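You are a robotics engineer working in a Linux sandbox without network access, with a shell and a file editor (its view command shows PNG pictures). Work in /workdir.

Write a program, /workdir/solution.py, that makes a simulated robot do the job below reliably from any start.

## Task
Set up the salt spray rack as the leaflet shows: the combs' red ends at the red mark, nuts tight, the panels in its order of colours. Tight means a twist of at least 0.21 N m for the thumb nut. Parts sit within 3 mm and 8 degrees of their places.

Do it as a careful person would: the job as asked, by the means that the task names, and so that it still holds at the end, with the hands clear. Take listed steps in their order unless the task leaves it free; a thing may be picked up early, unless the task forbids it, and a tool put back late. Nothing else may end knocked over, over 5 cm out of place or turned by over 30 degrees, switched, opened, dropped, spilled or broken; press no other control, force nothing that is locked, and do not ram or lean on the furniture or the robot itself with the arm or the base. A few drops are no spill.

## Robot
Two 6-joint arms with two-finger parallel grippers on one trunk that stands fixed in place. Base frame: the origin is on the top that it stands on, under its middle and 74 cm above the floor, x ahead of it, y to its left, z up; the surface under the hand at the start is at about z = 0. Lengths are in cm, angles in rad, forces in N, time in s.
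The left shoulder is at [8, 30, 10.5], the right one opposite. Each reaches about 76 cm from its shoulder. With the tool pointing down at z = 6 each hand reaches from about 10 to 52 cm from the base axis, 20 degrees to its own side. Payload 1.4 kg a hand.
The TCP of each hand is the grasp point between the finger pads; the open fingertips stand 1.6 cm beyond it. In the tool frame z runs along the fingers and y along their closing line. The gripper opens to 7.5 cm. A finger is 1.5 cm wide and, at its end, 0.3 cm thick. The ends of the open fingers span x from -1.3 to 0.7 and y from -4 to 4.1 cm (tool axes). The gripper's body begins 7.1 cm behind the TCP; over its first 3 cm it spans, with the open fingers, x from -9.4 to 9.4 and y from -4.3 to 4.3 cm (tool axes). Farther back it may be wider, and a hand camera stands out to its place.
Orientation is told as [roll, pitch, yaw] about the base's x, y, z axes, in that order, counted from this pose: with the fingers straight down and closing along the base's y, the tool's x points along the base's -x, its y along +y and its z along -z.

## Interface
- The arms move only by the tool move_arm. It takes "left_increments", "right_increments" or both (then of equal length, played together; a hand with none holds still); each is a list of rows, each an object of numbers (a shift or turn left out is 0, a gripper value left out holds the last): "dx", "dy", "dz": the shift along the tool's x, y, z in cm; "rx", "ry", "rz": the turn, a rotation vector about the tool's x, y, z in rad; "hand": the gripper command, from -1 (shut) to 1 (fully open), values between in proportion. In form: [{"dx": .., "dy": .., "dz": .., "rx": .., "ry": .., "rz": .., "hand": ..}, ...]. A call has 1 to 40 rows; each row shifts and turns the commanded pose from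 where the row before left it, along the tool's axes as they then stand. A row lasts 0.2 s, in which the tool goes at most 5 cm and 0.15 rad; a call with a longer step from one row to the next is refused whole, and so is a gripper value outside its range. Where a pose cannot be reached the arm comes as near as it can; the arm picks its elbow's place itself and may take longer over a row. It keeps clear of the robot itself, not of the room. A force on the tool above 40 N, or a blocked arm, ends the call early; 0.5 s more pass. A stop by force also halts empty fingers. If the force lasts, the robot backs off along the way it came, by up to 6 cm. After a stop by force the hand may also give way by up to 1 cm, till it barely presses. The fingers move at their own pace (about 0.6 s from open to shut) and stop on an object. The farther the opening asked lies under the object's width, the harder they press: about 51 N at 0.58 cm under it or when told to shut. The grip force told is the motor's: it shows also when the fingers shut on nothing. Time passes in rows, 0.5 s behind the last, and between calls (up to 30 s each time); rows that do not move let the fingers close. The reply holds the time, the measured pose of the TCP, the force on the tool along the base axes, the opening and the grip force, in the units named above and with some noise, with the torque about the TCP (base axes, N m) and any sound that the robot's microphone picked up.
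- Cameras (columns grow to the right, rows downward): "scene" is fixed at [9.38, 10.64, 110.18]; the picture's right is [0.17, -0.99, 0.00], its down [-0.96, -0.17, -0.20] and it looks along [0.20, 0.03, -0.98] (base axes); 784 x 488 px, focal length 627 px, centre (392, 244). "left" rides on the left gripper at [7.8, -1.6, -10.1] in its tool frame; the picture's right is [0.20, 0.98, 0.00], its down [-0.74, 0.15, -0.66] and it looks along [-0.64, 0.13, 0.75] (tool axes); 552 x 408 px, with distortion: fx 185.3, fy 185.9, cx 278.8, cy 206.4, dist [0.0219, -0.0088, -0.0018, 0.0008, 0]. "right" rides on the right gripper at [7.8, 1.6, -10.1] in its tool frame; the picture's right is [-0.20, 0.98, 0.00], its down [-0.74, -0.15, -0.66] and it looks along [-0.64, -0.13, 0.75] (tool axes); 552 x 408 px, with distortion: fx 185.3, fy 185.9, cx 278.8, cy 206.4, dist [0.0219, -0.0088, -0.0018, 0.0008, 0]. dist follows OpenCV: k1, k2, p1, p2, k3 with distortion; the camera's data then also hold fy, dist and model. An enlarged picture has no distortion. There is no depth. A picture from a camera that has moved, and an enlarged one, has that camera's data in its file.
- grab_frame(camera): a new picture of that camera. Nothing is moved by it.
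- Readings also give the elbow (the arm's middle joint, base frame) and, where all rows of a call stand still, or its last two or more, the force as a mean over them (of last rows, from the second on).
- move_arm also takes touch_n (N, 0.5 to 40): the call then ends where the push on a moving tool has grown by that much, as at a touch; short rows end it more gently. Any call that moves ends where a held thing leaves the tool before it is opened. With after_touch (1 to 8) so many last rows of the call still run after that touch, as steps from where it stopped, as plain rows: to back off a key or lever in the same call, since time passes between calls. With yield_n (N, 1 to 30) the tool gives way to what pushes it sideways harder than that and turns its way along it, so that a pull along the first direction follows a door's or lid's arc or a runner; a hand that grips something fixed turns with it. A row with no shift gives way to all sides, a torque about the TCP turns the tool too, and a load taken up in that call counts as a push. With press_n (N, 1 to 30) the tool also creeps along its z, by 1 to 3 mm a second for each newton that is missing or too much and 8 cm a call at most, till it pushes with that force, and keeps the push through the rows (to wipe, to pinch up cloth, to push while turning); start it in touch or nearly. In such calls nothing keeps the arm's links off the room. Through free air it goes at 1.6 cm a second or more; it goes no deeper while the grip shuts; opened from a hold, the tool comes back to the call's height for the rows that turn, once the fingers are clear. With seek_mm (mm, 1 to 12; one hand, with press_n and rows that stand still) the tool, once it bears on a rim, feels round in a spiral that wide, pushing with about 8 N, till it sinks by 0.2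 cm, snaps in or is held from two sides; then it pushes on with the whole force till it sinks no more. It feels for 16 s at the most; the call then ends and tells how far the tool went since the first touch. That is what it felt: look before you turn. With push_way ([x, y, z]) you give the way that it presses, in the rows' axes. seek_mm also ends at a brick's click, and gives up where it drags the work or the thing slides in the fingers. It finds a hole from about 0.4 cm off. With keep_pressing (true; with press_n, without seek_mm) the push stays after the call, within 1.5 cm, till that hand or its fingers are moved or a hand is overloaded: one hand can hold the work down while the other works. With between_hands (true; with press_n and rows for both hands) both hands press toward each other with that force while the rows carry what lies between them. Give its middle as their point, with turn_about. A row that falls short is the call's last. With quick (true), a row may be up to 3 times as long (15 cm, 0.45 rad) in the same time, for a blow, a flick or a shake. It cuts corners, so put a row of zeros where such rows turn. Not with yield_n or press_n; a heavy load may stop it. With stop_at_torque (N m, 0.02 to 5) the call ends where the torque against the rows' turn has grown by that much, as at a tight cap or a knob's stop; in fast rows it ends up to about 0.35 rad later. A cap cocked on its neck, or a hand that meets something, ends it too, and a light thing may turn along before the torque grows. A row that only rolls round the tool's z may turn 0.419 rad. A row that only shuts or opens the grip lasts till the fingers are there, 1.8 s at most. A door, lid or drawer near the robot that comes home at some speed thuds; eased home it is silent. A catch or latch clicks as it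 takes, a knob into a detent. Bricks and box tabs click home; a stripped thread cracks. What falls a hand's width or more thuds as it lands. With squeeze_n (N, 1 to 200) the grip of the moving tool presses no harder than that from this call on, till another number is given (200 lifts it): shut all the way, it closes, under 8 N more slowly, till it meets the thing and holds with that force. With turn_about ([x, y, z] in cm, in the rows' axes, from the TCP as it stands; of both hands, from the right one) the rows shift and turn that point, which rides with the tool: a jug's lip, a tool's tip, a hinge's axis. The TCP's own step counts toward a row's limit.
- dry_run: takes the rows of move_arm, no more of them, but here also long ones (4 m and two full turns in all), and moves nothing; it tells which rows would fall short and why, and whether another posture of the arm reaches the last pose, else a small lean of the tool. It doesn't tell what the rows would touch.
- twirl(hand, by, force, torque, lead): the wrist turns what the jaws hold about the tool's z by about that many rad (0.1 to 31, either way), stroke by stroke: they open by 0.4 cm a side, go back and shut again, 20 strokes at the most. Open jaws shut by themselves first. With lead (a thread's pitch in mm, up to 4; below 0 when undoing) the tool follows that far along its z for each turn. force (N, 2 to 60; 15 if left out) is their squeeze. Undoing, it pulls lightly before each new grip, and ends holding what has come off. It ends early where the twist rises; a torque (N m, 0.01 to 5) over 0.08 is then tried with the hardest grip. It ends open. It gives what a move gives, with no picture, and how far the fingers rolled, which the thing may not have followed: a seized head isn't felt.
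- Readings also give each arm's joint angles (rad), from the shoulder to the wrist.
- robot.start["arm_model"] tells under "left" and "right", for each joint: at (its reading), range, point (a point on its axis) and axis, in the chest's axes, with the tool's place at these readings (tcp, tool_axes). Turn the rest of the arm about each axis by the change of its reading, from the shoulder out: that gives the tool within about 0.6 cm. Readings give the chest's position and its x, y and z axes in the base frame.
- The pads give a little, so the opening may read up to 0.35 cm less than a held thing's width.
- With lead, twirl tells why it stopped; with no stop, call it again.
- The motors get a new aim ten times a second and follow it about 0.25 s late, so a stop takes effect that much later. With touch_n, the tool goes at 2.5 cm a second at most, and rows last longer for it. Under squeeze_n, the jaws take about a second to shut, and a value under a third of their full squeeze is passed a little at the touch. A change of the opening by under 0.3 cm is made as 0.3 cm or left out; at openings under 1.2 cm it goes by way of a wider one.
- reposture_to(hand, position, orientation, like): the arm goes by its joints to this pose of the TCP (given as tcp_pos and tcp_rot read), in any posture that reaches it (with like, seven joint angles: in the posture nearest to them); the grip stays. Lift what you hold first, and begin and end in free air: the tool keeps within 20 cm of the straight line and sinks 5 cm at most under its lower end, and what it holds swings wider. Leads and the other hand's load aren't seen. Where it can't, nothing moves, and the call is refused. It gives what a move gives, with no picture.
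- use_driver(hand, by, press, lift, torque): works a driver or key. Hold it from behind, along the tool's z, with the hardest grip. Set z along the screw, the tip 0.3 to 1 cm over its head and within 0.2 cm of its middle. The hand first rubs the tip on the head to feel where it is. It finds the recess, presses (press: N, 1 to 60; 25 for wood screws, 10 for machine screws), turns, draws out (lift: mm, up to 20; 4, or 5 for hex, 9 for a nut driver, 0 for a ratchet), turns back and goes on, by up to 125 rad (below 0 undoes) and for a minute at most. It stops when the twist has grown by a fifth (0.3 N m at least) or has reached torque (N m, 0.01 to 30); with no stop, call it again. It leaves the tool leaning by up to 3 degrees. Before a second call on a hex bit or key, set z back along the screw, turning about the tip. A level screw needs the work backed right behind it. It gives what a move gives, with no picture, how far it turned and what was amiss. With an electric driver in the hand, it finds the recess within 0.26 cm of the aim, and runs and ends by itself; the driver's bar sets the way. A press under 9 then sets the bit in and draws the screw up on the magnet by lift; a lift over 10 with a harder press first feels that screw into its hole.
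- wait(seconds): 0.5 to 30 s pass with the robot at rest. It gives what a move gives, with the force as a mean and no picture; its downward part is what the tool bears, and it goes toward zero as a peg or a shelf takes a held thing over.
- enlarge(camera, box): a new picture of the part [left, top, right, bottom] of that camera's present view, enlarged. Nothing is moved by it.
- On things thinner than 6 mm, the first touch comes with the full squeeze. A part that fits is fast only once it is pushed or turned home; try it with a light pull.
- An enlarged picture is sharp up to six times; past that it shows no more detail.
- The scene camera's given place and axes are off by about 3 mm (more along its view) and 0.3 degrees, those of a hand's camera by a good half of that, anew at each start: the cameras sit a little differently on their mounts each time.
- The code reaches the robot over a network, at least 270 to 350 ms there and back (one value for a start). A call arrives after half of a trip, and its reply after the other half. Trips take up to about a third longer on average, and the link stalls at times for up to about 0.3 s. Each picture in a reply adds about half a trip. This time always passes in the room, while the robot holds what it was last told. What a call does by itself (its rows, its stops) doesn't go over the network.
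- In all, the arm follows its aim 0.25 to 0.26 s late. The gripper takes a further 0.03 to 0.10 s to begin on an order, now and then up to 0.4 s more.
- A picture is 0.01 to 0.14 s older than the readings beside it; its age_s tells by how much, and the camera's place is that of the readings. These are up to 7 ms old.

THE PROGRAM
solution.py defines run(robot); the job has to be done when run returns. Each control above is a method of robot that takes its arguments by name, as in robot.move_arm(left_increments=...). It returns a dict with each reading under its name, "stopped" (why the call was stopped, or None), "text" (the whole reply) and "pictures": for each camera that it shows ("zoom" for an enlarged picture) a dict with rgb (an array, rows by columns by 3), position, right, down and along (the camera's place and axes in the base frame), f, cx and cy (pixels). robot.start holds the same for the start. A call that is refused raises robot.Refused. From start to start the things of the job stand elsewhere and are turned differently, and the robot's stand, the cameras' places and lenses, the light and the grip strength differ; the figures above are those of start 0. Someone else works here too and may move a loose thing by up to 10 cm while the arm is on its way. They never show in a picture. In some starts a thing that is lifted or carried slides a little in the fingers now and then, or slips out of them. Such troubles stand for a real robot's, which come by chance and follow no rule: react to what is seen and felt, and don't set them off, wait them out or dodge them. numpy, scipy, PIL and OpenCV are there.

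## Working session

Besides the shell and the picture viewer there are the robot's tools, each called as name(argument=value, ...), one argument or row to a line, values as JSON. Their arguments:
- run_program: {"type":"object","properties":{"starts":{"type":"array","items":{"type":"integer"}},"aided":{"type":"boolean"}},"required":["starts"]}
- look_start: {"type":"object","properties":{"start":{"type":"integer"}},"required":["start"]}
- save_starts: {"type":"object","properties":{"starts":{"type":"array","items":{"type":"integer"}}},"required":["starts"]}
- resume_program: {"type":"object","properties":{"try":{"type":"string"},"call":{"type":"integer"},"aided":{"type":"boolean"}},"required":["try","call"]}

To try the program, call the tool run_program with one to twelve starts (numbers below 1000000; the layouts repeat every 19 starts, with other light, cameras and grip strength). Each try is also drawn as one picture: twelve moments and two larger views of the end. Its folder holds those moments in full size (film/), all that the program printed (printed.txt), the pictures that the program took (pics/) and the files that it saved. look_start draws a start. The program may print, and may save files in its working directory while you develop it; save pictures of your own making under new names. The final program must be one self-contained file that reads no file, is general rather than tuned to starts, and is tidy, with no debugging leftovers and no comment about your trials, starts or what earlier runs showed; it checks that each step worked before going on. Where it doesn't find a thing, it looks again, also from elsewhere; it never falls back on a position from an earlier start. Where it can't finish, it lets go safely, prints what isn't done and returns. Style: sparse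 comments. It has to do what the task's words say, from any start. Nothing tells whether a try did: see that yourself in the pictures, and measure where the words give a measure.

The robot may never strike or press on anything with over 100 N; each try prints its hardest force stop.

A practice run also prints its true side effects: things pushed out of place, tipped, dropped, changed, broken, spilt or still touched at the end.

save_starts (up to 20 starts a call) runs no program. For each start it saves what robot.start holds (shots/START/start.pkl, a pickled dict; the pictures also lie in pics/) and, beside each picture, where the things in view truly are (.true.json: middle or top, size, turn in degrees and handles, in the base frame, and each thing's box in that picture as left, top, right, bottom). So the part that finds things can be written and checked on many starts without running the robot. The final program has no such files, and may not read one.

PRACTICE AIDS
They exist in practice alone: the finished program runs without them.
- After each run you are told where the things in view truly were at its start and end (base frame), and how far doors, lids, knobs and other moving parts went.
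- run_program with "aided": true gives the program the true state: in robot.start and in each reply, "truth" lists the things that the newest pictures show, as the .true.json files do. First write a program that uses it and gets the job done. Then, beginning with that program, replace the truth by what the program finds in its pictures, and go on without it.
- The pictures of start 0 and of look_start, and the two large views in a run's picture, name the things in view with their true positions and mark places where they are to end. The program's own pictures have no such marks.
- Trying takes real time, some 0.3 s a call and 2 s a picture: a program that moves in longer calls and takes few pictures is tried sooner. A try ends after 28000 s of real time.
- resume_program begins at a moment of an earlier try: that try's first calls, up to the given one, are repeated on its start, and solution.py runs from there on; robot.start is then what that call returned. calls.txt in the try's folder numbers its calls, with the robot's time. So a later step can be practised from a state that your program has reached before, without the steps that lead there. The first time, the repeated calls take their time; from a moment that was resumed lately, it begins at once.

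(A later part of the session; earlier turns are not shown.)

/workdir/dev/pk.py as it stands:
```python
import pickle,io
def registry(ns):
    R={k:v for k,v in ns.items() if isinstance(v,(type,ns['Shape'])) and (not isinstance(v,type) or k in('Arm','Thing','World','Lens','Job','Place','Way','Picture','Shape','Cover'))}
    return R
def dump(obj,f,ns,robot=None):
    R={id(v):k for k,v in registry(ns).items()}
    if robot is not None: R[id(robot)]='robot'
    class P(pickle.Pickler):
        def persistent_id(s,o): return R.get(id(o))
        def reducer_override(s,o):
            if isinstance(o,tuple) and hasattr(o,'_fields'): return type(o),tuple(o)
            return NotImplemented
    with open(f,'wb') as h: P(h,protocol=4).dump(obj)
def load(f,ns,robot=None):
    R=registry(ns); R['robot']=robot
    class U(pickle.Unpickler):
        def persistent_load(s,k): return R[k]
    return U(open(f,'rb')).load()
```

```bash
cd /workdir; cat src/p4_world.py
```

```text
# ---------------------------------------------------------------- what is known

class Thing:
    """Something with an uncertain pose, kept relative to the table, an arm or another thing."""

    def __init__(self, shape, slot, parent=None, local=None):
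        self.shape, self.slot, self.parent, self.local = shape, slot, parent, local
        self.colour, self.misses, self.sightings, self.last = None, 0, 0, None
        self.cast, self.tints = np.zeros(2), np.zeros((6, 4))

    def __str__(self):
        return f"{self.colour} panel" if self.colour else self.shape.name

    @property
    def pose(self):
        if isinstance(self.parent, Arm):
            return self.parent.true_tool() @ self.local
        return self.parent.pose @ self.local if self.parent else self.local

    @property
    def known(self):
        return self.local is not None and (not isinstance(self.parent, Thing) or self.parent.known)


class World:
    """A Kalman filter over the arms' reading errors, the cameras' places and the things' poses."""
    PLAY = np.array([0.22, 0.2, 0.2, 0.25, 0.25, 0.25]) * DEG
    IN_SLOT = spread([0.03, 0.1, 0.02], [0.2, 2, 0.5])

    def __init__(self, robot):
        self.robot = robot
        self.arms = [Arm(robot, "left"), Arm(robot, "right")]
        slots = (np.arange(6) + 6 * i for i in itertools.count())
        for arm in self.arms:
            arm.slot = np.concatenate([next(slots) for _ in range(4)])
        shapes = (LEAFLET, BASE, BLOCK, FUNNEL, CYLINDER, COMB, NUT, BAR, STAND, PANEL)
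        self.things = [Thing(s, next(slots)) for s in shapes for _ in range(s.count)]
        self.leaflet, self.base, self.block = self.things[:3]
        self.cameras = {name: Thing(None, next(slots)) for name in ("scene", "left", "right")}
        self.P = np.zeros((next(slots)[0],) * 2)
        self.table = [-30.0, 42.0]
        self.surveyed = False
        self.cells = grid(np.arange(0, 60, 4.0), np.arange(-88, 90, 4.0), [1.0])
        self.interest = np.ones(len(self.cells))
        for panel, x in zip(self.all(PANEL), BLOCK_SLOTS):
            self.put(panel, self.block, shift(x, 0, 0.6), self.IN_SLOT)
        for name, arm in (("scene", None), ("left", self.arms[0]), ("right", self.arms[1])):
            camera = self.cameras[name]
            camera.name, camera.lens = name, Lens(robot.start["pictures"][name])
            if arm:
                camera.mount = inv(arm.tool(arm.q)) @ camera.lens.given
                self.put(camera, arm, camera.mount, spread(0.18, 0.2))
                offsets, sags = np.array([0.7, 0.7, 0.9, 3, 3, 3]) * DEG, np.array([0, 0.6, 0.6, 0.6, 0.6, 0]) * DEG
                self.P[arm.slot, arm.slot] = np.r_[offsets, sags, self.PLAY, [1.5] * 3, [0.35 * DEG] * 3] ** 2
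                self.update(self.locate(arm)[1][:3], np.zeros(3), 0.5 ** 2 * np.eye(3))
                arm.camera = camera
            else:
                self.put(camera, None, camera.lens.given, spread([0.3, 0.3, 0.7], 0.3))

    def all(self, shape):
        return [t for t in self.things if t.shape is shape]

    def known(self):
        return [t for t in self.things if t.known]

    def children(self, parent):
        return [t for t in self.things if t.parent is parent and t.local is not None]

    def other(self, arm):
        return self.arms[arm is self.arms[0]]

    def put(self, thing, parent, local, C):
        thing.parent, thing.local, thing.misses = parent, local, 0
        self.P[thing.slot] = self.P[:, thing.slot] = 0
        self.loosen(thing, C)

    def loosen(self, thing, C):
        self.P[np.ix_(thing.slot, thing.slot)] += C

    def locate(self, node):
        """A pose, and how it depends on the filter's state."""
        H = np.zeros((6, len(self.P)))
        if node is None:
            return np.eye(4), H
        if isinstance(node, Arm):
            T, J = node.true_tool(), node.jacobian(node.true_angles(node.q))
            H[:, node.slot] = np.hstack([J, J * node.loads(node.q), J, adjoint(inv(T) @ shift(*node.root))])
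            return T, H
        T, H = self.locate(node.parent)
        H = adjoint(inv(node.local)) @ H
        H[:, node.slot] += np.eye(6)
        return T @ node.local, H

    def relative(self, thing, to):
        (A, Ha), (B, Hb) = self.locate(to), self.locate(thing)
        M = inv(A) @ B
        return M, Hb - adjoint(inv(M)) @ Ha

    def attach(self, thing, parent):
        self.age()
        thing.local, H = self.relative(thing, parent)
        thing.parent = parent
        self.P[thing.slot] = H @ self.P
        self.P[:, thing.slot] = self.P @ H.T

    def age(self):
        """Play in the joints is forgotten as they move."""
        for arm in self.arms:
            keep, slot = np.exp(-arm.travel / 0.8), arm.slot[12:18]
            arm.errors[12:18] *= keep
            self.P[slot] *= keep[:, None]
            self.P[:, slot] *= keep
            self.P[slot, slot] += (1 - keep ** 2) * self.PLAY ** 2 + np.minimum(0.4 * arm.travel, 0.1 * DEG) ** 2
            arm.travel[:] = 0

    def surprise(self, H, z, R):
        return z @ np.linalg.solve(H @ self.P @ H.T + R, z)

    def update(self, H, z, R):
        K = np.linalg.solve(H @ self.P @ H.T + R, H @ self.P).T
        self.P = self.P - K @ H @ self.P
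        self.P = (self.P + self.P.T) / 2
        change = K @ z
        for arm in self.arms:
            arm.errors = arm.errors + change[arm.slot]
        for thing in self.things + list(self.cameras.values()):
            if thing.local is not None:
                thing.local = thing.local @ twist(change[thing.slot])

    def snapshot(self):
        nodes = self.things + list(self.cameras.values())
        return self.P.copy(), [a.errors.copy() for a in self.arms], [(t, t.parent, t.local) for t in nodes]

    def restore(self, snapshot):
        self.P = snapshot[0].copy()
        for arm, errors in zip(self.arms, snapshot[1]):
            arm.errors = errors.copy()
        for thing, parent, local in snapshot[2]:
            thing.parent, thing.local = parent, local

    @staticmethod
    def on_table(shape, pose, shifts, yaw):
        """The spread of something that can only slide and turn on the table."""
        A = adjoint(inv(pose) @ shift(*pose[:3, 3]))
        C = A @ spread([shifts, shifts, shape.lift], [0.1, 0.1, yaw]) @ A.T
        if shape.round:
            C[5], C[:, 5], C[5, 5] = 0, 0, 1e-6
        return C

    def slack(self, thing):
        """How far a thing may be from where it was left without being sought anew."""
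        if thing.parent is None:
            return self.on_table(thing.shape, thing.pose, 0.25, 40 / norm(np.ptp(np.vstack(thing.shape.corners), axis=0)) ** 1.2)
        if isinstance(thing.parent, Arm):
            A = adjoint(inv(thing.local) @ shift(z=0.8))
            return A @ spread([0.2, 0.05, 0.2], [1, 3, 1]) @ A.T
        return spread(0.06, 0.6)

    def balls(self, arm, q):
        B = arm_balls(arm.side, arm.width)
        F = arm.true_frames(q)[B[:, 4].astype(int)]
        return np.c_[apply(F, B[:, None, :3])[:, 0], B[:, 3:]]

    def cover(self, camera, but=(), pose=None):
        back = inv(camera.pose if pose is None else pose)
        shapes = [(t.shape, back @ t.pose, 0.08) for t in self.known() if t not in but]
        balls = [np.c_[np.linspace((0, 0, 3), (-24, 0, 60), 16), np.full(16, 4.5)]]
        for arm in self.arms:
            balls.append(np.c_[np.linspace(arm.root - 7 * UP, arm.root + 2 * UP, 3), np.full(3, 5.0)])
            B = self.balls(arm, arm.q)
            if camera.parent is arm:
                tool = inv(camera.local)
                shapes += [(FINGER, tool @ k @ shift(y=arm.width / 2), 0.3) for k in (np.eye(4), MIRROR)]
                shapes.append((PALM, tool, 0.3))
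                B = B[B[:, 4] < 2] if pose is None else B[:0]
            balls.append(B[:, :4] + [0, 0, 0, 0.3])
        balls = np.vstack(balls)
        return Cover(shapes, np.c_[apply(back, balls[:, :3]), balls[:, 3]])

    # ------------------------------------------------------------ looking

    def shoot(self, camera, around=None):
        """A picture, enlarged around some points if they are given."""
        if around is None:
            data = self.robot.grab_frame(camera=camera.name)["pictures"][camera.name]
        else:
            wide = camera.lens
            U = np.clip(wide.pixels(apply(inv(camera.pose), around)), 0, wide.size)
            size = wide.size * np.clip((np.ptp(U, axis=0) / wide.size).max(), 0.22, 1)
            corner = np.clip((U.min(0) + U.max(0) - size) / 2, 0, wide.size - size)
            frame = np.r_[corner, corner + size].astype(int).tolist()
            data = self.robot.enlarge(camera=camera.name, box=frame)["pictures"]["zoom"]
        picture = Picture(data, camera)
        if camera.parent:
            camera.parent.note(camera.parent.q, picture.given @ inv(camera.mount))
        self.age()
        return picture

    def observe(self, picture, thing, leeway=1.0):
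        """Refines a thing's pose. True if it is there, False if it is not, None if the picture cannot tell."""
        M, H = self.relative(thing, picture.eye)
        if not picture.may_show(apply(M, thing.shape.spots[:, :3])):
            return None
        C, slack = 2 * H @ self.P @ H.T + spread(0.03, 0.1), leeway ** 2 * self.slack(thing)
        cover = self.cover(picture.eye, [thing])
        fit = Fit(picture, thing.shape, M, C, cover)
        if fit.points >= 25 and fit.quality < 0.8:
            wider = Fit(picture, thing.shape, M, C + slack, cover)
            if wider.points >= 0.7 * fit.points and wider.quality > max(fit.quality + 0.12, 0.62):
                fit = wider
                self.loosen(thing, slack)
        if fit.points < 25:
            return None
        if fit.quality < 0.5:
            return False if fit.points > 0.4 * fit.contour.whole and fit.contrast < 0.35 else None
        A = adjoint(shift(*fit.contour.X.mean(0)))
        R = fit.noise + A @ spread(0.012 + 0.001 * np.median(fit.contour.Y[:, 2]), 0.1) @ A.T
        if self.surprise(H, fit.shifted, R) > 22:
            if fit.quality < 0.62:
                return None
            self.loosen(thing, 0.1 * slack)
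            R = R * max(1, self.surprise(H, fit.shifted, R) / 16)
        self.update(H, fit.shifted, R)
        thing.misses, thing.sightings = 0, thing.sightings + 1
        for patch, total in zip(thing.shape.patches, thing.tints):
            total += picture.tint(apply(fit.M, patch), cover)
        return True

    def bearings(self, picture):
        """Roughly fixes a hand camera's pose by everything known in its picture."""
        camera, H = self.locate(picture.eye)
        C = H @ self.P @ H.T
        if np.trace(C[3:, 3:]) < (1.0 * DEG) ** 2:
            return
        parts = [(t, Contour(picture, t.shape, inv(camera) @ t.pose, self.cover(picture.eye, [t]))) for t in self.known()]
        parts = [(c.Y, c.U, c.N, c.colour) for _, c in parts if len(c.X)]
        if parts:
            Y, U, N, colour = map(np.concatenate, zip(*parts))
            J = pixel_jacobian(picture, np.eye(4), Y)
            d = align(picture, U, N, colour, J, 1.5 * C + spread(0.2, 0.2))
            J = (J * N[..., None]).sum(1)[colour > 0]
            self.update(H, -d, inv(J.T @ J / max(len(J), 50) + 0.01 * inv(C)) + spread(0.3, 0.3))

    def review(self, picture, things=None):
        """Observes known things; those that are not where they were are sought nearby, or forgotten."""
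        before = self.snapshot()
        self.bearings(picture)
        seen = {t: self.observe(picture, t) for t in (self.things if things is None else things) if t.known}
        missed = [t for t, there in seen.items() if there is False and t.parent is None]
        if len(missed) > max(2, list(seen.values()).count(True)):
            self.restore(before)
            return {}
        for thing in missed:
            pose, misses = thing.local, thing.misses + 1
            thing.last, thing.local = pose, None
            if not self.search(picture, thing, within=14):
                thing.local, thing.misses = pose, misses
                if misses > 1:
                    self.forget(thing)
        return seen

    def forget(self, thing):
        thing.last, thing.parent, thing.local = thing.pose, None, None
        self.interest += 0.05 + 8 * np.exp(-(norm(self.cells[:, :2] - thing.last[:2, 3], axis=1) / 10) ** 2)

    def over_table(self, X):
        return (X[:, 0] > -9) & (X[:, 0] < 64) & (X[:, 1] > self.table[0] - 2) & (X[:, 1] < self.table[1] + 2)

    def measure_table(self, picture):
        X = grid(np.arange(0, 50, 2.0), np.arange(-110, 110, 2.0), [0])
        Y = apply(inv(picture.eye.pose), X)
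        U = picture.pixels(Y)
        bare = (Y[:, 2] > 0.6 * norm(Y, axis=1)) & picture.shows(U) & (picture.sample(picture.maps, SOLID, U) < 0.3)
        ys = X[:110, 1][bare.reshape(-1, 110).sum(0) > 5]
        self.table = [min([self.table[0], *ys]), max([self.table[1], *ys])]

    def overlaps(self, shape, pose):
        X = apply(pose, shape.spots[shape.spots[:, 4] > 0, :3])
        for t in self.known():
            Y = apply(inv(t.pose), X)
            if any(np.mean((Y @ S[:, :3].T + S[:, 3]).max(1) < 0.15) > 0.2 for S in t.shape.solids):
                return True
        return False

    def search(self, picture, thing, within=None):
        """Seeks a thing whose place is not known, anywhere or within a distance of its last place."""
        def allowed(X):
            return self.over_table(X) & (within is None or norm(X[:, :2] - thing.last[:2, 3], axis=1) < within + extent)

        panels = self.children(thing) if thing is self.block else []
        slots = [BLOCK_SLOTS[self.all(PANEL).index(p)] for p in panels]
        shape = make_block(slots) if panels else thing.shape
        body, extent = shape.spots[shape.spots[:, 4] > 0, :3], norm(shape.spots[:, :2], axis=1).max()
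        camera, H = self.locate(picture.eye)
        cover, fits = self.cover(picture.eye), []
        for usual, rest in zip([True] + [False] * 3, shape.rests):
            found = [c for c in candidates(picture, camera, shape, rest, cover, allowed) if allowed(apply(c[1], body)).all()]
            for score, pose in found[:4 if usual else 3]:
                A = adjoint(inv(pose) @ camera) @ H
                C = self.on_table(shape, pose, 0.7, 1.5 * shape.pitch / DEG) + A @ self.P @ A.T + spread(0.03, 0.1)
                fit = Fit(picture, shape, inv(camera) @ pose, C, cover)
                quality, contrast = (0.42, 0.15) if panels else (0.62 if usual and within is None else 0.72, 0.3)
                if (fit.points > 30 and fit.quality > quality and fit.contrast > contrast
                        and fit.points > 0.45 * fit.contour.whole and not self.overlaps(shape, camera @ fit.M)):
                    fits.append((fit.quality + 0.3 * fit.contrast + 0.2 * score + 0.1 * usual, pose, fit))
        for _, pose, fit in sorted(fits, key=lambda f: -f[0])[:2]:
            before = self.snapshot()
            self.put(thing, None, pose, self.on_table(shape, pose, 3.0, 20))
            self.update(self.relative(thing, picture.eye)[1], fit.shifted, 2 * fit.noise + spread(0.1, 0.3))
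            if len(panels) == len(BLOCK_SLOTS) and thing.last is not None and thing.last[:2, 0] @ pose[:2, 0] < 0:
                self.put(thing, None, thing.local @ rz(np.pi), self.on_table(shape, thing.local @ rz(np.pi), 0.3, 1))
            for panel, x in zip(panels, slots):
                self.put(panel, thing, shift(x, 0, 0.6), self.IN_SLOT)
                panel.tints[:] = 0
            seen = [self.observe(picture, panel) for panel in panels]
            if seen.count(True) >= min(len(panels), 4) and False not in seen:
                thing.sightings = 1
                return True
            self.restore(before)
        return False

    def search_all(self, picture):
        failed = set()
        for thing in self.things:
            if thing.local is None and thing.shape not in failed and not self.search(picture, thing):
                failed.add(thing.shape)
        Y = apply(inv(picture.eye.pose), self.cells)
        clear = (Y[:, 2] > 2) & picture.shows(picture.pixels(Y), 20)
        clear[clear] = ~self.cover(picture.eye).hides(Y[clear])
        self.interest[clear] *= 1 - 0.8 * ramp(picture.focal[0] / norm(Y[clear], axis=1), 2, 8)
```

```bash
cd /workdir; cat src/p5_plan.py src/p6_grips.py
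```

```text
# ---------------------------------------------------------------- keeping clear

LEVERS = np.array([32.0, 35, 30, 22, 15, 9])
FIXTURES = Shape("fixtures")
FIXTURES.solid(lathe([(5.6, 0), (5.6, 9)], n=12))
FIXTURES.solid(np.vstack([circle(4.2, 9, n=8), circle(5.5, 60, (-22, 0), 8)]))
FIXTURES.solid(box(61, 100, -150, 150, 0, 14))
FIXTURES.solid(box(75, 100, -150, 150, 0, 100))
for _y in (-30, 30):
    FIXTURES.solid(box(2.3, 9.7, _y - 10.2, _y + 10.2, 0, 0.8))
UNSEEN = Shape("unseen")
UNSEEN.solid(box(-10, 80, -150, 150, 0, 12))
UNSEEN.solid(box(52, 80, -150, 150, 0, 30))


def between(X, r, Y, R):
    """The least distance between two sets of balls."""
    X, Y = X.astype(np.float32), Y.astype(np.float32)
    squares = (X * X).sum(-1)[..., None] - 2 * X @ np.swapaxes(Y, -1, -2) + (Y * Y).sum(-1)[..., None, :]
    return (np.sqrt(np.maximum(squares, 0)) - (R + r[:, None]).astype(np.float32)).min((-1, -2))


class Room:
    """Clearance of an arm and its load; the load may touch what is in touch (None being the table)."""

    def __init__(self, world, arm, without=None, touch=(), partner=None):
        self.arm, self.wall = arm, world.table[1] + 8
        self.balls = arm_balls(arm.side, 0.0)
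        own = len(self.balls)
        if arm.held and arm.held is not without:
            B = arm.held.shape.balls
            self.balls = np.vstack([self.balls, np.c_[apply(arm.held.local, B[:, :3]), B[:, 3], np.full(len(B), 6)]])
        index = np.arange(len(self.balls))
        self.carried, self.solids = index >= own, []
        self.finger = np.select([index < len(FINGER.balls), index < 2 * len(FINGER.balls)], [1, -1], 0)
        self.add(FIXTURES, np.eye(4))
        if not world.surveyed:
            self.add(UNSEEN, np.eye(4), self.balls[:, 4] < 2)
        for thing in world.known():
            if thing is not without and thing is not arm.held:
                self.add(thing.shape, thing.pose, self.carried & (thing in touch))
        self.on_table = None in touch
        other = world.other(arm)
        column = np.c_[np.linspace(other.root - 7 * UP, other.root + 2 * UP, 3), np.full(3, 5.5)]
        self.other = np.vstack([world.balls(other, other.q if partner is None else partner)[:, :4], column])

    def add(self, shape, pose, exempt=np.False_):
        for S, V in zip(shape.solids, shape.corners):
            V = apply(pose, V)
            self.solids.append((S @ inv(pose), V.min(0), V.max(0), exempt))

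    def points(self, Q, opening=None):
        F = self.arm.true_frames(np.atleast_2d(Q))
        X = np.empty((len(F), len(self.balls), 3))
        for link in np.unique(self.balls[:, 4]):
            on = self.balls[:, 4] == link
            X[:, on] = apply(F[:, int(link)], self.balls[on, :3])
        half = np.reshape(self.arm.width if opening is None else opening, (-1, 1)) / 2
        return X + self.finger[:, None] * (half * F[:, 6, :3, 1])[:, None], F

    def gaps(self, X, r, cap, exempting=True):
        """The distance of each set of balls from the things in the room."""
        gap = np.minimum(self.wall - X[..., 1] - r, cap)
        low, high = X.min(0) - r[:, None] - cap, X.max(0) + r[:, None] + cap
        for planes, lo, hi, exempt in self.solids:
            near = np.flatnonzero(((high > lo) & (low < hi)).all(1) & ~(exempt if exempting else np.False_))
            if len(near):
                Y = X[:, near]
                outside = np.maximum(lo - Y, Y - hi).max(2)
                i, j = np.nonzero(outside - r[near] < cap)
                d = np.maximum((Y[i, j] @ planes[:, :3].T + planes[:, 3]).max(1), outside[i, j]) - r[near[j]]
                gap[i, near[j]] = np.minimum(gap[i, near[j]], d)
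        return gap.min(1)

    def clearance(self, Q, cap=4.0, opening=None):
        X, F = self.points(Q, opening)
        r, hand = self.balls[:, 3], self.balls[:, 4] == 6
        height = X[..., 2] - r + 99 * (self.carried & self.on_table)
        height += np.abs(self.finger) * np.interp(height, (0.05, 0.2, 1.2), (0, 0.7, 0))
        gap = np.minimum(height.min(1), self.gaps(X, r, cap))
        read = self.arm.frames(np.atleast_2d(Q))  # the robot keeps clear of itself by its readings
        Y = apply(read[:, 6] @ inv(F[:, 6]), X[:, hand])
        for a, b, radius in ((self.arm.root * [1, 1, 0], self.arm.root, 5.4), (read[:, 1, None, :3, 3], read[:, 2, None, :3, 3], 3.9)):
            t = np.clip(((Y - a) * (b - a)).sum(-1) / ((b - a) ** 2).sum(-1), 0, 1)
            gap = np.minimum(gap, (norm(Y - a - t[..., None] * (b - a), axis=-1) - radius - r[hand]).min(1))
        C, R = self.other[:, :3], self.other[:, 3]
        reach = r[:, None, None] + R[:, None] + cap
        close = ((X.max(0)[:, None] + reach > C) & (X.min(0)[:, None] - reach < C)).all(2)
        mine, theirs = close.any(1), close.any(0)
        if mine.any():
            gap = np.minimum(gap, between(X[:, mine], r[mine], C[theirs], R[theirs]))
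        return gap

    def route(self, start, goal):
        """Joint waypoints that keep clear, the more so the farther they are from both ends."""
        ends = np.array([start, goal])
        tight, tips = self.clearance(ends), self.arm.true_tool(ends)

        def spare(Q):
            away = norm(self.arm.true_tool(Q)[:, None, :3, 3] - tips[:, :3, 3], axis=2)
            return self.clearance(Q, 2.5) - np.minimum((np.minimum(tight, 0.8 * tight) - 0.05 + 0.2 * away).min(1), 2.2)

        for count in (60, 200, 600):
            t = np.clip(RNG.uniform(-0.4, 1.4, (count, 1)), 0, 1)
            lift = RNG.uniform(0, 1, (count, 1)) ** 2 * [0, -0.55, -0.35, 0, 0, 0]
            noise = RNG.normal(size=(count, 6)) * RNG.choice([0.03, 0.1, 0.3], (count, 1))
            drawn = start + t * (goal - start) + lift + noise
            end = RNG.integers(2, size=count)
            raised, room = self.arm.reach(shift(*(RNG.normal(size=(3, count)) * 2 + RNG.uniform(2, 14, count) * UP[:, None]))
                                          @ tips[end] @ ry(RNG.normal(size=count) * 0.3))
            nodes = np.clip(np.vstack([drawn, raised[room > 0]]), LOW, HIGH)
            nodes = np.vstack([ends, nodes[spare(nodes) > 0]])
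            X = self.points(nodes)[0]
            lowness = ramp((X[..., 2] - self.balls[:, 3]).min(1), 13, 4)
            length = norm((nodes[:, None] - nodes) * LEVERS, axis=2)
            cost = length * (1 + lowness + lowness[:, None]) + 4
            checked = np.zeros(cost.shape, bool)
            for _ in range(count * 2):
                total, before = dijkstra(cost, indices=0, return_predecessors=True)
                if total[1] > 1e5:
                    break
                chain = [1]
                while chain[0] != 0:
                    chain.insert(0, before[chain[0]])
                for i, j in zip(chain, chain[1:]):
                    if not checked[i, j]:
                        checked[i, j] = checked[j, i] = True
                        if spare(np.linspace(nodes[i], nodes[j], int(length[i, j] / 1.2) + 3)[1:-1]).min() < 0:
                            cost[i, j] = cost[j, i] = 1e6
                            break
                else:
                    return nodes[chain]
        raise Trouble(f"no clear way for the {self.arm.name} arm")

    def paced(self, corners):
        """Rows along a route, shorter where there is little room."""
        rows = []
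        for a, b in zip(corners, corners[1:]):
            length = norm((b - a) * LEVERS)
            s = np.linspace(0, length, int(length / 0.7) + 3)
            Q = np.linspace(a, b, len(s))
            pace = np.minimum(0.5 + self.clearance(Q), 1.5 + 0.6 * np.minimum(s, length - s))
            time = np.r_[0, np.cumsum(np.diff(s) / np.maximum(pace[1:], 0.6))]
            marks = np.linspace(0, time[-1], int(time[-1]) + 2)[1:]
            rows += list(a + np.interp(marks, time, s / max(length, 1e-9))[:, None] * (b - a))
        return rows



# ---------------------------------------------------------------- grips

class Handling:
    """How a part is held and set in: its grips (tool poses in its frame), and how deep and exact its seat is."""

    def __init__(self, shape, squeeze, depth, tolerance, relays):
        self.shape, self.squeeze, self.depth = shape, squeeze, depth
        self.tolerance = np.array(tolerance) * np.repeat([1, DEG], 3)
        self.relays = np.array([shape.rests[i] for i in relays])
        self.twins = rz(np.arange(0, 360, 15) * DEG) if shape.round else np.array(shape.twins)
        self.rows = []

    def add(self, frame, width, pitches, beyond, cost=0.0, per_pitch=0.3, final=180, skews=(0,)):
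        """Grips that close along the frame's y, with its origin so far beyond the TCP.

        Those pitched by more than final cannot set the part in; skewed fingers turn it as they shut."""
        hand = arm_balls(0, min(width + 1.0, OPEN))
        hand = hand[hand[:, 4] == 6]
        for pitch, flip in itertools.product(pitches, (0,) if self.shape.round else (0, np.pi)):
            G = ry(pitch * DEG) @ rz(flip) @ DOWN @ shift(z=-beyond)
            X = apply(frame @ G, hand[:, :3])
            if min(((X @ S[:, :3].T + S[:, 3]).max(1) - hand[:, 3]).min() for S in self.shape.solids) > 0.1:
                self.rows += [(frame @ G, frame @ rz(skew * DEG) @ G, width, width + abs(skew) / 25,
                               cost + per_pitch * abs(pitch) / 30 + abs(skew) / 7, 0 if abs(pitch) <= final else np.inf)
                              for skew in skews]
        self.grips, self.approaches, self.widths, self.spans, self.costs, self.final = map(np.array, zip(*self.rows))


def make_handling():
    comb = Handling(COMB, 200, 0.5, (0.07, 0.05, 0.12, 1.5, 0.4, 0.15), [0])
    for x in (-9, -6, -3, -1.5, 0, 1.5, 3, 6, 9):
        comb.add(shift(x, 0, 2.05), 1.2, range(-40, 41, 10), 0.7, 0.04 * x * x, 0.5, final=180 if abs(x) < 7 else -1)
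    for x, k in itertools.product((-7, -3, 3, 7), (-1, 1)):
        comb.add(shift(x, 0, 1.6) @ rx(k * np.pi / 2), 3.2, range(-30, 31, 15), 1.35, 2 + 0.04 * x * x, final=-1)
    bar = Handling(BAR, 200, 2.5, (0.07, 0.07, 0.15, 1.2, 1.2, 1.5), [0])
    for y, (beyond, cost) in itertools.product((-2.6, -1.5, -0.75, 0, 0.75, 1.5, 2.6), ((1.37, 0), (1.6, 0.6))):
        bar.add(shift(y=y) @ rz(np.pi / 2), 2.0, range(-40, 41, 10), beyond, cost + 0.3 * abs(y), 0.5,
                skews=(0,) if cost or abs(y) == 0.75 else (-25, 0, 25))
    for y in (-2, 0, 2):
        bar.add(shift(y=y) @ ry(np.pi / 2) @ rz(np.pi / 2), 1.0, range(-45, 46, 15), 1.2, 2, final=-1)
    nut = Handling(NUT, 200, 0.0, (0.05, 0.05, 0.12, 1.0, 1.0, 4), [0, 1, 2])
    nut.add(shift(z=1.1), 2.8, range(-180, 180, 15), 1.1, 0, 0.5, final=0)
    nut.add(shift(z=0.8) @ rx(np.pi / 2), 1.6, (0,), 1.0, 2, final=-1)
    cylinder = Handling(CYLINDER, 25, 0.55, (0.06, 0.06, 0.12, 1.0, 1.0, 4), [0])
    for z, cost in ((8.4, 0), (7, 0.2), (5.5, 0.5), (3, 1)):
        cylinder.add(shift(z=z), 2.9, range(-130, 131, 10), 0.3, cost, 0.2)
    funnel = Handling(FUNNEL, 15, 4.4, (0.08, 0.08, 0.12, 1.0, 1.0, 4), [2])
    funnel.add(shift(z=7.4), 5.8, range(-180, 180, 5), 0.5, 0, 0.2)
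    funnel.add(shift(z=1.8), 0.8, [k * p for k in (-1, 1) for p in range(80, 181, 20)], 0.9, 1, 0, final=-1)
    panel = Handling(PANEL, 200, 2.55, (0.06, 0.1, 0.15, 0.8, 1.0, 0.7), [])
    for y, z, cost in ((0, 8.7, 0), (1.1, 8.7, 0.1), (2.2, 8.7, 0.3), (2.8, 7.8, 1), (2.2, 7, 0.6), (2.2, 5, 1), (2.2, 2.5, 2)):
        for k in (-1, 1) if y else (1,):
            pitches = [p for p in range(-176, 180, 8) if np.sin(p * DEG) * -k * y / 3.5 + np.cos(p * DEG) * (z - 5) / 5 > 0.3]
            panel.add(shift(0, k * y, z) @ rz(np.pi / 2), 0.2, pitches, 0.7, cost, 0.2)
    for z in (9, 7.5, 6):
        panel.add(shift(z=z), 7.0, range(-50, 51, 10), 0.7, 3.5, 0.2)
    return {h.shape: h for h in (comb, bar, nut, cylinder, funnel, panel)}


HANDLING = make_handling()
BACK, LET_GO = 3.5, 0.6
Place = namedtuple("Place", "parent pose depth")
Way = namedtuple("Way", "cost arm family twin opening")


def frame_of(place):
    return place.parent.pose @ place.pose if place.parent else place.pose


def lift_for(place):
    return (place.depth + 1.2) * frame_of(place)[:3, 2] if place.parent else 3 * UP


def lift_of(thing):
    """The shift that takes a thing clear of where it lies."""
    if isinstance(thing.parent, Thing):
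        return (HANDLING[thing.shape].depth + 1.2) * thing.pose[:3, 2] * np.sign(thing.pose[2, 2])
    return 3 * UP


def strain(arm, T, lift):
    """Joint angles at, behind and above tool poses, and a cost for nearness to limits and for a low camera."""
    q, room = arm.reach(np.stack([T, T @ shift(z=-BACK), shift(*lift) @ T]))
    room, height = room.min(0), T[..., 2, :3] @ arm.camera.local[:3, 3]
    return q, np.where(room > 0.03, 1.2 * ramp(room, 0.3, 0.03) + 1.5 * ramp(height, 8, 0), np.inf)


def first(items):
    return items[0]


class Planner:
    """Finds the next move that brings a part toward its place: directly, by way of a rest or from hand to hand.

    A plan is its cost, the first grip and what is then to be done with the part."""

    def __init__(self, world, thing, chance):
        self.world, self.thing, self.chance = world, thing, chance
        self.handling = HANDLING[thing.shape]
        self.grips = self.handling.grips.copy()
        self.holder = thing.parent if isinstance(thing.parent, Arm) else None
        if self.holder:
            self.grips[self.holder.family] = inv(thing.local)
        self.rooms = {arm: Room(world, arm, without=thing, partner=REST) for arm in world.arms}

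    def ways(self, arm, pose, grips, spans, costs, lift, gaps, limit):
        """For each grip the cheapest way to use it on the part at a pose; costs only rank the grips."""
        families = np.flatnonzero(np.isfinite(costs))
        q, cost = strain(arm, (pose @ self.handling.twins)[:, None] @ grips[families], lift)
        rank = (cost + costs[families] - 0.4 * RNG.gumbel(size=cost.shape)).ravel()
        j, i = np.unravel_index(np.argsort(rank)[:min(limit, np.isfinite(rank).sum())], cost.shape)
        found = {}
        for gap, extra in gaps if len(i) else ():
            opening = np.minimum(spans[families[i]] + gap, OPEN)
            clear = np.min([self.rooms[arm].clearance(Q[j, i], 1.5, opening) for Q in q], 0)
            total = cost[j, i] + extra + 2 * ramp(clear, 1.0, 0.1) + self.chance * RNG.uniform(size=len(i))
            for k in np.flatnonzero(clear > 0.08):
                way = Way(total[k], arm, families[i[k]], j[k], opening[k])
                found[way.family] = min(way, found.get(way.family, way), key=first)
        return found

    def taking(self, arm, pose, costs, lift, limit):
        return self.ways(arm, pose, self.handling.approaches, self.handling.spans, costs, lift, ((2.0, 0), (1.1, 0.8)), limit)

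    def leaving(self, arm, pose, costs, lift, limit):
        return self.ways(arm, pose, self.grips, self.handling.widths, costs, lift, ((LET_GO, 0),), limit)

    def costs(self, ways):
        costs = self.handling.costs + np.inf
        costs[list(ways)] = [w.cost + self.handling.costs[w.family] for w in ways.values()]
        return costs

    def starts(self, arm, costs, limit):
        if self.holder:
            return {arm.family: Way(0.0, arm, arm.family, 0, 0)} if arm is self.holder else {}
        return self.taking(arm, self.thing.pose, costs, lift_of(self.thing), limit)

    def plan(self, place):
        arms, h = self.world.arms, self.handling
        target, lift, options = frame_of(place), lift_for(place), [(np.inf, None, None)]
        for limit in (200, 500, 1500):
            ends = {arm: self.leaving(arm, target, h.costs + h.final, lift, limit) for arm in arms}
            if self.holder:
                only = np.where(np.arange(len(h.costs)) == self.holder.family, h.final, np.inf)
                ends[self.holder].update(self.leaving(self.holder, target, only, lift, limit))
            for arm in arms:
                options += [(start.cost + ends[arm][f].cost + h.costs[f], start, (place, h.twins[ends[arm][f].twin]))
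                            for f, start in self.starts(arm, self.costs(ends[arm]), limit // 2).items() if f in ends[arm]]
            if min(options, key=first)[0] > 6:
                starts = {arm: self.starts(arm, h.costs, limit) for arm in arms}
                options += self.relays(starts, ends, limit // 6)
                if min(options, key=first)[0] > 14 and self.thing.shape is not NUT:
                    for giver, taker in (arms, arms[::-1]):
                        options += self.handovers(starts[giver], ends[taker], 30 * limit)
            if len(options) > 1:
                return min(options, key=first)
        return None

    def aside(self, point):
        """A plan to put the part down well away from a point."""
        starts = {arm: self.starts(arm, self.handling.costs, 400) for arm in self.world.arms}
        options = [(cost + extra + 8 * ramp(norm(frame_of(place)[:2, 3] - point[:2]), 18, 5), start, (place, rest @ twin))
                   for extra, place, rest in self.stopovers([starts], point)
                   for cost, start, twin in self.settings(starts, place, rest, 60)]
        return min(options, key=first, default=None)

    def draw(self, ways, size):
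        costs = self.costs(ways)
        odds = np.exp(-0.7 * (costs - costs.min()))
        families = RNG.choice(len(costs), size, p=odds / odds.sum())
        return families, costs[families], RNG.integers(len(self.handling.twins), size=size)

    def holders(self):
        """Slots and sockets in which the part can wait, with what that costs."""
        world, shape = self.world, self.thing.shape
        places = []
        if shape is PANEL:
            places = [(4, Place(world.base, pose, self.handling.depth)) for pose in SEATS[PANEL]]
            places += [(8, Place(world.block, shift(x, 0, 0.6), 2.0)) for x in BLOCK_SLOTS]
        if shape is FUNNEL:
            places = [(3, Place(world.all(STAND)[0], shift(x, 0, 1.0), 3.8)) for x in (-4.5, 4.5)]
        taken = [t.pose[:3, 3] for t in world.all(shape) if t.known and not isinstance(t.parent, Arm)]
        return [(cost, place, np.eye(4)) for cost, place in places
                if place.parent.known and all(norm(frame_of(place)[:3, 3] - p) > 2 for p in taken)]

    def stopovers(self, sides, avoid=None):
        """Places to put the part down that promise to suit the grips of all these sides."""
        h, balls, count = self.handling, self.thing.shape.balls, 700
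        if not len(h.relays):
            return self.holders()
        y = np.clip(RNG.normal(size=count) * RNG.choice([10, 35], count), self.world.table[0] + 12, self.world.table[1] - 12)
        spots = shift(RNG.uniform(8, 50, count), y) @ rz(RNG.uniform(0, 2 * np.pi, count))
        rests = h.relays[RNG.integers(len(h.relays), size=count)]
        X = apply(spots @ rests, balls[:, :3])
        gap = self.rooms[self.world.arms[0]].gaps(X, balls[:, 3], 3.0, exempting=False)
        free = (gap > 1.5) & (X[..., 0].min(1) > 0) & (np.abs(X[..., 1]).max(1) < 75)
        for point, distance in [(arm.root, 9) for arm in self.world.arms] + [(avoid, 12)] * (avoid is not None):
            free &= norm(X[..., :2] - point[:2], axis=2).min(1) > distance
        spots, rests, crowding = spots[free], rests[free], ramp(gap[free], 3, 1.5)
        guess = crowding
        for side in sides:
            least = np.full(len(spots), np.inf)
            for arm, ways in side.items():
                if ways and len(spots):
                    families, costs, twins = self.draw(ways, (len(spots), 20))
                    T = (spots @ rests)[:, None] @ h.twins[twins] @ self.grips[families]
                    least = np.minimum(least, (strain(arm, T, 3 * UP)[1] + costs).min(1))
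            guess = guess + least
        return self.holders() + [(3 + crowding[k], Place(None, spots[k], 0.0), rests[k])
                                 for k in np.argsort(guess)[:min(8, np.isfinite(guess).sum())]]

    def settings(self, starts, place, rest, limit):
        h = self.handling
        for arm, ways in starts.items():
            costs = self.costs(ways) + (h.final if place.parent else 0)
            for family, way in self.leaving(arm, frame_of(place) @ rest, costs, lift_for(place), limit).items():
                yield way.cost + costs[family], ways[family], h.twins[way.twin]

    def relays(self, starts, ends, limit):
        for extra, place, rest in self.stopovers([starts, ends]):
            down = min(self.settings(starts, place, rest, limit), key=first, default=None)
            up = [way.cost + self.costs(ways)[family] for arm, ways in ends.items() if down and ways for family, way
                  in self.taking(arm, frame_of(place) @ rest, self.costs(ways), lift_for(place), limit).items()]
            if up:
                yield extra + down[0] + min(up), down[1], (place, rest @ down[2])

    def handovers(self, starts, ends, count):
        if not starts or not ends:
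            return
        giver, taker, h = next(iter(starts.values())).arm, next(iter(ends.values())).arm, self.handling
        (a, cost_a, _), (b, cost_b, twins) = self.draw(starts, count), self.draw(ends, count)
        Q = RNG.uniform([0.4, -0.6, -0.8, -1.6, -1.0, -1.7], [1.4, 0.7, 1.0, -0.25, 1.0, 1.7], (count, 6))
        A = giver.true_tool(Q * [-giver.side, 1, 1, 1, 1, 1])
        B = A @ inv(self.grips[a]) @ h.twins[twins] @ h.approaches[b]
        (qa, strain_a), (qb, strain_b) = strain(giver, A, 0 * UP), strain(taker, B, 0 * UP)
        cost = cost_a + cost_b + 0.5 * (strain_a + strain_b) + ramp(A[:, 2, 3], 20, 40)
        k = RNG.permutation(np.flatnonzero(np.isfinite(cost) & (A[:, 2, 3] > 14) & (h.spans == h.widths)[b]))[:count // 12]
        if not len(k):
            return
        opening = np.minimum(h.widths[b[k]] + 2.0, OPEN)
        give, take, clear = self.rooms[giver], self.rooms[taker], np.full(len(k), 2.0)
        for i, j in ((0, 0), (0, 1), (1, 0)):
            n = np.flatnonzero(clear > 0.5)
            X, Y = give.points(qa[i, k[n]], h.widths[a[k[n]]] + 1.2)[0], take.points(qb[j, k[n]], opening[n])[0]
            clear[n] = np.minimum.reduce([clear[n], between(X, give.balls[:, 3], Y, take.balls[:, 3]),
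                                          X[..., 2].min(1) - 6, Y[..., 2].min(1) - 6]) if len(n) else 0
        total = 8 + cost[k] + 3 * ramp(clear, 2, 0.5)
        for n in [n for n in np.argsort(total) if clear[n] > 0.5][:8]:
            i, carried = k[n], apply(A[k[n]] @ inv(self.grips[a[k[n]]]), h.shape.balls[:, :3])
            alone = [Room(self.world, arm, self.thing, partner=REST * [0, 3, 1, 1, 1, 1]).clearance(q[:2, i], 2.0).min()
                     for arm, q in ((giver, qa), (taker, qb))]
            if min(*alone, give.gaps(carried[None], h.shape.balls[:, 3], 2.0, exempting=False)[0]) > 1.5:
                yield total[n], starts[a[i]], (A[i], Way(0.0, taker, b[i], twins[i], opening[n]))


def next_move(world, parts, place, fixed, chance):
    """A thing and a plan for it: the handiest of some equal parts, or else a loose thing that is in the way."""
    held = [arm.held for arm in world.arms if arm.held]
    if held and held[0] not in parts:
        return held[0], Planner(world, held[0], chance).aside(held[0].last[:3, 3])
    parts = held or [t for t in parts if t.known]
    plans = [(thing, plan) for thing in parts if (plan := Planner(world, thing, chance).plan(place))]
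    if plans:
        return min(plans, key=lambda p: p[1][0])
    if held:
        return held[0], Planner(world, held[0], chance).aside(held[0].last[:3, 3])
    points = np.array([t.pose[:3, 3] for t in parts] + [frame_of(place)[:3, 3]])
    loose = [(norm(points - t.pose[:3, 3], axis=1).min(), t) for t in world.known()
             if t.shape in HANDLING and t.parent is None and t not in parts + fixed]
    for distance, other in sorted(loose, key=first)[:3]:
        pose, other.local = other.local, None
        helps = distance < 18 and any(Planner(world, thing, chance).plan(place) for thing in parts)
        other.local = pose
        if helps and (plan := Planner(world, other, chance).aside(pose[:3, 3])):
            return other, plan
    return parts[0], Planner(world, parts[0], chance).aside(parts[0].pose[:3, 3])
```

```bash
cd /workdir; ls runs | tail -20; sed -n '/insert\* bar/,$p' runs/018_start4/log.txt | cut -c1-220 | head -90
```

```text
013_start15
013_start5
013_start8
014_start1
014_start11
014_start12
014_start13
014_start14
014_start16
014_start18
014_start3
014_start4
014_start6
014_start9
015_start1
016_start13
016_start4
017_start4
018_start12
018_start4
 121   189s   insert* bar12 place(base [-13.8  -3.7   2.9]) [0. 0. 0.]
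 121   189s    bring left bar12 place(base [-13.8  -3.7   2.9]) [0. 0. 0.]
 121   189s     park right
 122   196s     travel left [25.96 35.56 11.08] [ 15. -14.  29. -25.  -2. -14.]
 123   196s     look left  {leaflet0:True base1:True block2:True cylinder5:True comb7:True comb8:True bar12:True blue panel15:True green panel16:True silver panel17:True black panel18:True gold panel19:True}
 124   196s     look left zoom {base1:True comb7:True comb8:True bar12:True}
 124   196s      = watch True [ 0.06 -0.01  6.61] [ 0.56 -0.92  0.03] sd [0.02 0.03 0.04] [0.26 0.39 0.21]
 125   201s     glide left [25.86 35.49  7.6 ] [ 14. -13.  36. -33.  -2. -13.]
 125   201s    steer left bar12 place(base [-13.8  -3.7   2.9]) .
 126   201s     look left zoom {base1:True comb7:True comb8:True bar12:True}
 126   201s      = watch True [0.01 0.02 2.98] [ 0.16 -0.7   0.23] sd [0.02 0.03 0.04] [0.22 0.32 0.18]
 131   209s     settle 0.82
 132   210s    glide left [25.75 35.52  6.98] [ 14. -13.  38. -35.  -1. -13.]
 133   210s    look left zoom {base1:True comb7:True comb8:True bar12:True}
 133   210s     = watch True [ 0.09 -0.12  2.35] [ 0.32 -0.25 -0.2 ] sd [0.03 0.04 0.04] [0.33 0.35 0.23]
 134   213s    glide left [25.82 35.51  7.3 ] [ 14. -13.  37. -34.  -1. -13.]
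 134   213s    steer left bar12 place(base [-13.8  -3.7   2.9]) .
 135   213s     look left zoom {base1:True comb7:True comb8:True bar12:True}
 135   213s      = watch True [ 0.11 -0.16  2.62] [ 0.26 -0.43 -0.27] sd [0.02 0.03 0.04] [0.25 0.29 0.18]
 139   219s     settle 0.65
 140   219s     look left zoom {base1:True comb7:True comb8:True bar12:True}
 140   219s      = watch True [-0.01  0.03  2.85] [-0.08 -0.18  0.04] sd [0.02 0.03 0.03] [0.21 0.26 0.16]
 141   222s    glide left [25.75 35.49  6.95] [ 14. -13.  37. -34.  -1. -13.]
 142   222s    look left zoom {base1:True comb7:True comb8:True bar12:True}
 142   222s     = watch True [ 0.04 -0.13  2.36] [ 0.1  -0.23 -0.1 ] sd [0.02 0.04 0.04] [0.34 0.32 0.21]
 143   224s    glide left [25.85 35.55  7.38] [ 14. -13.  37. -34.  -1. -13.]
 143   224s    steer left bar12 place(base [-13.8  -3.7   2.9]) .
 144   224s     look left zoom {base1:True comb7:True comb8:True bar12:True}
 144   224s      = watch True [ 0.03 -0.08  2.71] [ 0.22 -0.34 -0.11] sd [0.02 0.03 0.04] [0.25 0.27 0.17]
 146   228s     settle 0.92
 147   230s    glide left [25.65 35.48  6.9 ] [ 13. -13.  38. -35.  -0. -12.]
 148   230s    look left zoom {base1:True comb7:True comb8:True bar12:True}
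 148   230s     = watch True [ 0.06 -0.19  2.35] [ 0.49  0.04 -0.11] sd [0.02 0.04 0.04] [0.33 0.32 0.22]
 149   232s    glide left [25.78 35.56  7.42] [ 13. -13.  37. -34.  -0. -12.]
 149   232s    steer left bar12 place(base [-13.8  -3.7   2.9]) .
 150   232s     look left zoom {base1:True comb7:True comb8:True bar12:True}
 150   232s      = watch True [ 0.04 -0.19  2.75] [ 0.44 -0.03 -0.09] sd [0.02 0.03 0.04] [0.25 0.27 0.17]
 151   234s     settle 0.32
 152   234s     look left zoom {base1:True comb7:True comb8:True bar12:True}
 152   234s      = watch True [-0.03  0.    2.86] [0.4  0.2  0.06] sd [0.02 0.03 0.03] [0.21 0.25 0.16]
 153   236s    glide left [25.82 35.56  6.95] [ 13. -13.  37. -35.   0. -12.]
 154   236s    look left zoom {base1:True comb7:True comb8:True bar12:True}
 154   236s     = watch True [-0.01 -0.05  2.35] [0.25 0.11 0.07] sd [0.02 0.04 0.04] [0.33 0.32 0.22]
 155   239s    glide left [25.89 35.64  7.45] [ 13. -13.  36. -34.   0. -12.]
 155   239s    steer left bar12 place(base [-13.8  -3.7   2.9]) .
 156   239s     look left zoom {base1:True comb7:True comb8:True bar12:True}
 156   239s      = watch True [-0.02 -0.06  2.77] [0.21 0.06 0.09] sd [0.02 0.03 0.03] [0.25 0.27 0.17]
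 157   241s    glide left [25.65 35.49  6.92] [ 13. -13.  38. -35.   0. -12.]
 158   241s    look left zoom {base1:True comb7:True comb8:True bar12:True}
 158   241s     = watch True [ 0.03 -0.19  2.36] [0.28 0.06 0.04] sd [0.02 0.04 0.04] [0.33 0.32 0.21]
 159   244s    glide left [25.73 35.52  7.43] [ 13. -13.  37. -33.   0. -12.]
 159   244s    steer left bar12 place(base [-13.8  -3.7   2.9]) .
 160   244s     look left zoom {base1:True comb7:True comb8:True bar12:True}
 160   244s      = watch True [ 0.02 -0.18  2.78] [ 0.19  0.08 -0.01] sd [0.02 0.03 0.04] [0.25 0.27 0.16]
 161   246s     settle 0.63
 162   246s     look left zoom {base1:True comb7:True comb8:True bar12:True}
 162   246s      = watch True [0.01 0.01 2.76] [0.72 0.02 0.02] sd [0.02 0.03 0.03] [0.21 0.24 0.14]
 163   248s    glide left [25.75 35.51  6.91] [ 13. -13.  38. -35.   0. -12.]
 164   248s    look left zoom {base1:True comb7:True comb8:True bar12:True}
 164   248s     = watch True [ 0.04 -0.1   2.35] [ 0.43  0.03 -0.04] sd [0.02 0.04 0.04] [0.34 0.31 0.2 ]
 165   250s    glide left [25.84 35.52  7.34] [ 13. -13.  37. -34.   0. -12.]
 165   250s   insert TROUBLE the bar does not go into its place
 165   250s   recover
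```

```bash
cd /workdir; cat dev/lk.py; cat runs/018_start12/log.txt | cut -c1-200 | tail -70
```

```text
from viz import *
import pk,json,os
def state(run,n):
    j=pk.load(f'../runs/{run}/st/look{n}.pkl',vars(TT)); j.world.P=j.world.P.astype(float); return j
def data(run,n):
    L=sorted(glob.glob(f'../runs/{run}/pics/*.json')); base=int(open(f'../runs/{run}/calls.txt').readline().split()[0])
    looks=sorted(int(f.split('look')[-1][:-4]) for f in glob.glob(f'../runs/{run}/st/look*.pkl'))
    L=[f for f in L if not f.split('/')[-1].startswith('000')]; L.sort(key=lambda f:int(f.split('/')[-1].split('_')[0]))
    f=L[len(L)-len(looks)+looks.index(n)]; d=json.load(open(f)); d['rgb']=cv2.imread(f[:-4]+'png')[:,:,::-1].copy(); return d
def picture(run,n):
    j=state(run,n); w=j.world; d=data(run,n)
    eye=min(w.cameras.values(),key=lambda c:norm((c.lens.given if c.parent is None else c.parent.tool(c.parent.q)@c.mount)[:3,3]-d['position']))
    p=Picture(d,eye)
    if eye.parent: eye.parent.note(eye.parent.q,p.given@inv(eye.mount))
    w.age(); return j,p
if __name__=='__main__':
    ims=[]; run=sys.argv[1]
    for a in sys.argv[2:]:
        raw=a.endswith('r'); n=int(a.rstrip('rb')); j,p=picture(run,n)
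        if not raw and not a.endswith('b'): j.world.review(p)
        im=overlay(j.world,p,552/p.size[0]) if not raw else cv2.resize(p.rgb,None,fx=552/p.size[0],fy=552/p.size[0]); cv2.putText(im,a,(4,16),0,0.6,(255,255,0),2); ims.append(im)
    tile(ims,2)
  59   106s     settle 0.64
  60   106s     look left zoom {base1:True comb8:True}
  61   106s     look left zoom {base1:True}
  61   106s      = watch True [-0.05 -0.06  0.85] [0.31 0.15 0.  ] sd [0.03 0.02 0.04] [0.14 0.32 0.1 ]
  62   108s     settle 0.98
  63   110s    glide left [26.52 31.7   4.47] [ -5.  -6.  39. -27.  -0. -85.]
  64   110s    look left zoom {base1:True comb8:True}
  65   110s    look left zoom {base1:True}
  65   110s     = watch True [-0.14 -0.05  0.4 ] [-0.    0.56 -0.  ] sd [0.04 0.03 0.05] [0.26 0.52 0.14]
  66   113s    glide left [26.37 31.71  4.85] [ -5.  -6.  38. -26.   0. -85.]
  66   113s    steer left comb8 place(base [ 0.  -1.5  1.4]) .
  67   113s     look left zoom {base1:True comb8:True}
  68   113s     look left zoom {base1:True}
  68   113s      = watch True [-0.14 -0.05  0.72] [-0.1   0.56 -0.03] sd [0.03 0.03 0.04] [0.18 0.41 0.12]
  70   117s     settle 0.63
  71   117s     look left zoom {base1:True comb8:True}
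  72   117s     look left zoom {base1:True}
  72   117s      = watch True [-0.06 -0.04  0.83] [ 0.16  0.21 -0.02] sd [0.03 0.02 0.04] [0.16 0.35 0.1 ]
  73   121s    glide left [26.45 31.66  4.47] [ -5.  -6.  39. -26.  -0. -85.]
  74   121s    look left zoom {base1:True comb8:True}
  75   121s    look left zoom {base1:True}
  75   121s     = watch True [-0.13 -0.12  0.4 ] [-0.19  0.51 -0.  ] sd [0.04 0.03 0.05] [0.26 0.52 0.14]
  76   124s    glide left [26.27 31.73  4.82] [ -5.  -6.  38. -25.  -0. -85.]
  76   124s    steer left comb8 place(base [ 0.  -1.5  1.4]) .
  77   124s     look left zoom {base1:True comb8:True}
  78   124s     look left zoom {base1:True}
  78   124s      = watch True [-0.15 -0.13  0.72] [-0.32  0.58 -0.04] sd [0.03 0.03 0.04] [0.18 0.4  0.11]
  80   128s     settle 0.33
  81   128s     look left zoom {base1:True comb8:True}
  82   128s     look left zoom {base1:True}
  82   128s      = watch True [-0.14 -0.04  0.81] [0.05 0.11 0.09] sd [0.03 0.02 0.04] [0.16 0.35 0.11]
  84   132s     settle 0.68
  85   132s     look left zoom {base1:True comb8:True}
  86   132s     look left zoom {base1:True}
  86   132s      = watch True [-0.04  0.    0.81] [ 0.12  0.21 -0.12] sd [0.03 0.02 0.04] [0.14 0.31 0.1 ]
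  87   136s    glide left [26.56 31.66  4.44] [ -5.  -5.  38. -27.  -0. -85.]
  88   136s    look left zoom {base1:True comb8:True}
  89   136s    look left zoom {base1:True}
  89   136s     = watch True [-0.13 -0.    0.4 ] [-0.1   0.43 -0.09] sd [0.04 0.03 0.05] [0.26 0.52 0.14]
  90   138s    glide left [26.45 31.7   4.76] [ -5.  -5.  38. -26.  -0. -85.]
  90   138s    steer left comb8 place(base [ 0.  -1.5  1.4]) .
  91   138s     look left zoom {base1:True comb8:True}
  92   138s     look left zoom {base1:True}
  92   138s      = watch True [-0.15 -0.03  0.67] [-0.22  0.53 -0.16] sd [0.04 0.03 0.04] [0.19 0.41 0.12]
  96   146s     settle 0.84
  97   146s     look left zoom {base1:True comb8:True}
  98   146s     look left zoom {base1:True}
  98   146s      = watch True [-0.12 -0.05  0.77] [-0.09  0.39  0.09] sd [0.03 0.02 0.04] [0.16 0.36 0.11]
  99   148s     settle 0.68
 100   150s    glide left [26.54 31.68  4.42] [ -5.  -5.  38. -27.  -0. -85.]
 101   150s    look left zoom {base1:True comb8:True}
 102   150s    look left zoom {base1:True}
 102   150s     = watch True [-0.13 -0.03  0.4 ] [-0.13  0.44  0.06] sd [0.04 0.03 0.05] [0.26 0.52 0.14]
 103   153s    glide left [26.45 31.69  4.76] [ -5.  -5.  38. -26.  -0. -85.]
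 103   153s    steer left comb8 place(base [ 0.  -1.5  1.4]) .
 104   153s     look left zoom {base1:True comb8:True}
 105   153s     look left zoom {base1:True}
 105   153s      = watch True [-0.13  0.01  0.67] [-0.16  0.51 -0.01] sd [0.03 0.03 0.04] [0.19 0.41 0.12]
 108   159s     settle 0.93
 109   159s     look left zoom {base1:True comb8:True}
 110   159s     look left zoom {base1:True}
 110   159s      = watch True [-0.01 -0.08  0.78] [-0.15  0.1  -0.  ] sd [0.03 0.02 0.04] [0.16 0.35 0.1 ]
 113   165s     settle 0.72
 114   166s    glide left [26.58 31.69  4.42] [ -5.  -5.  38. -26.  -1. -86.]
 115   166s    look left zoom {base1:True comb8:True}
 116   166s    look left zoom {base1:True}
 116   166s     = watch True [-0.13  0.02  0.4 ] [-0.1   0.49 -0.06] sd [0.04 0.03 0.05] [0.26 0.51 0.15]
 117   169s    glide left [26.43 31.71  4.77] [ -5.  -5.  38. -25.  -1. -86.]
 117   169s   insert TROUBLE the comb does not go into its place
 117   169s   recover
```

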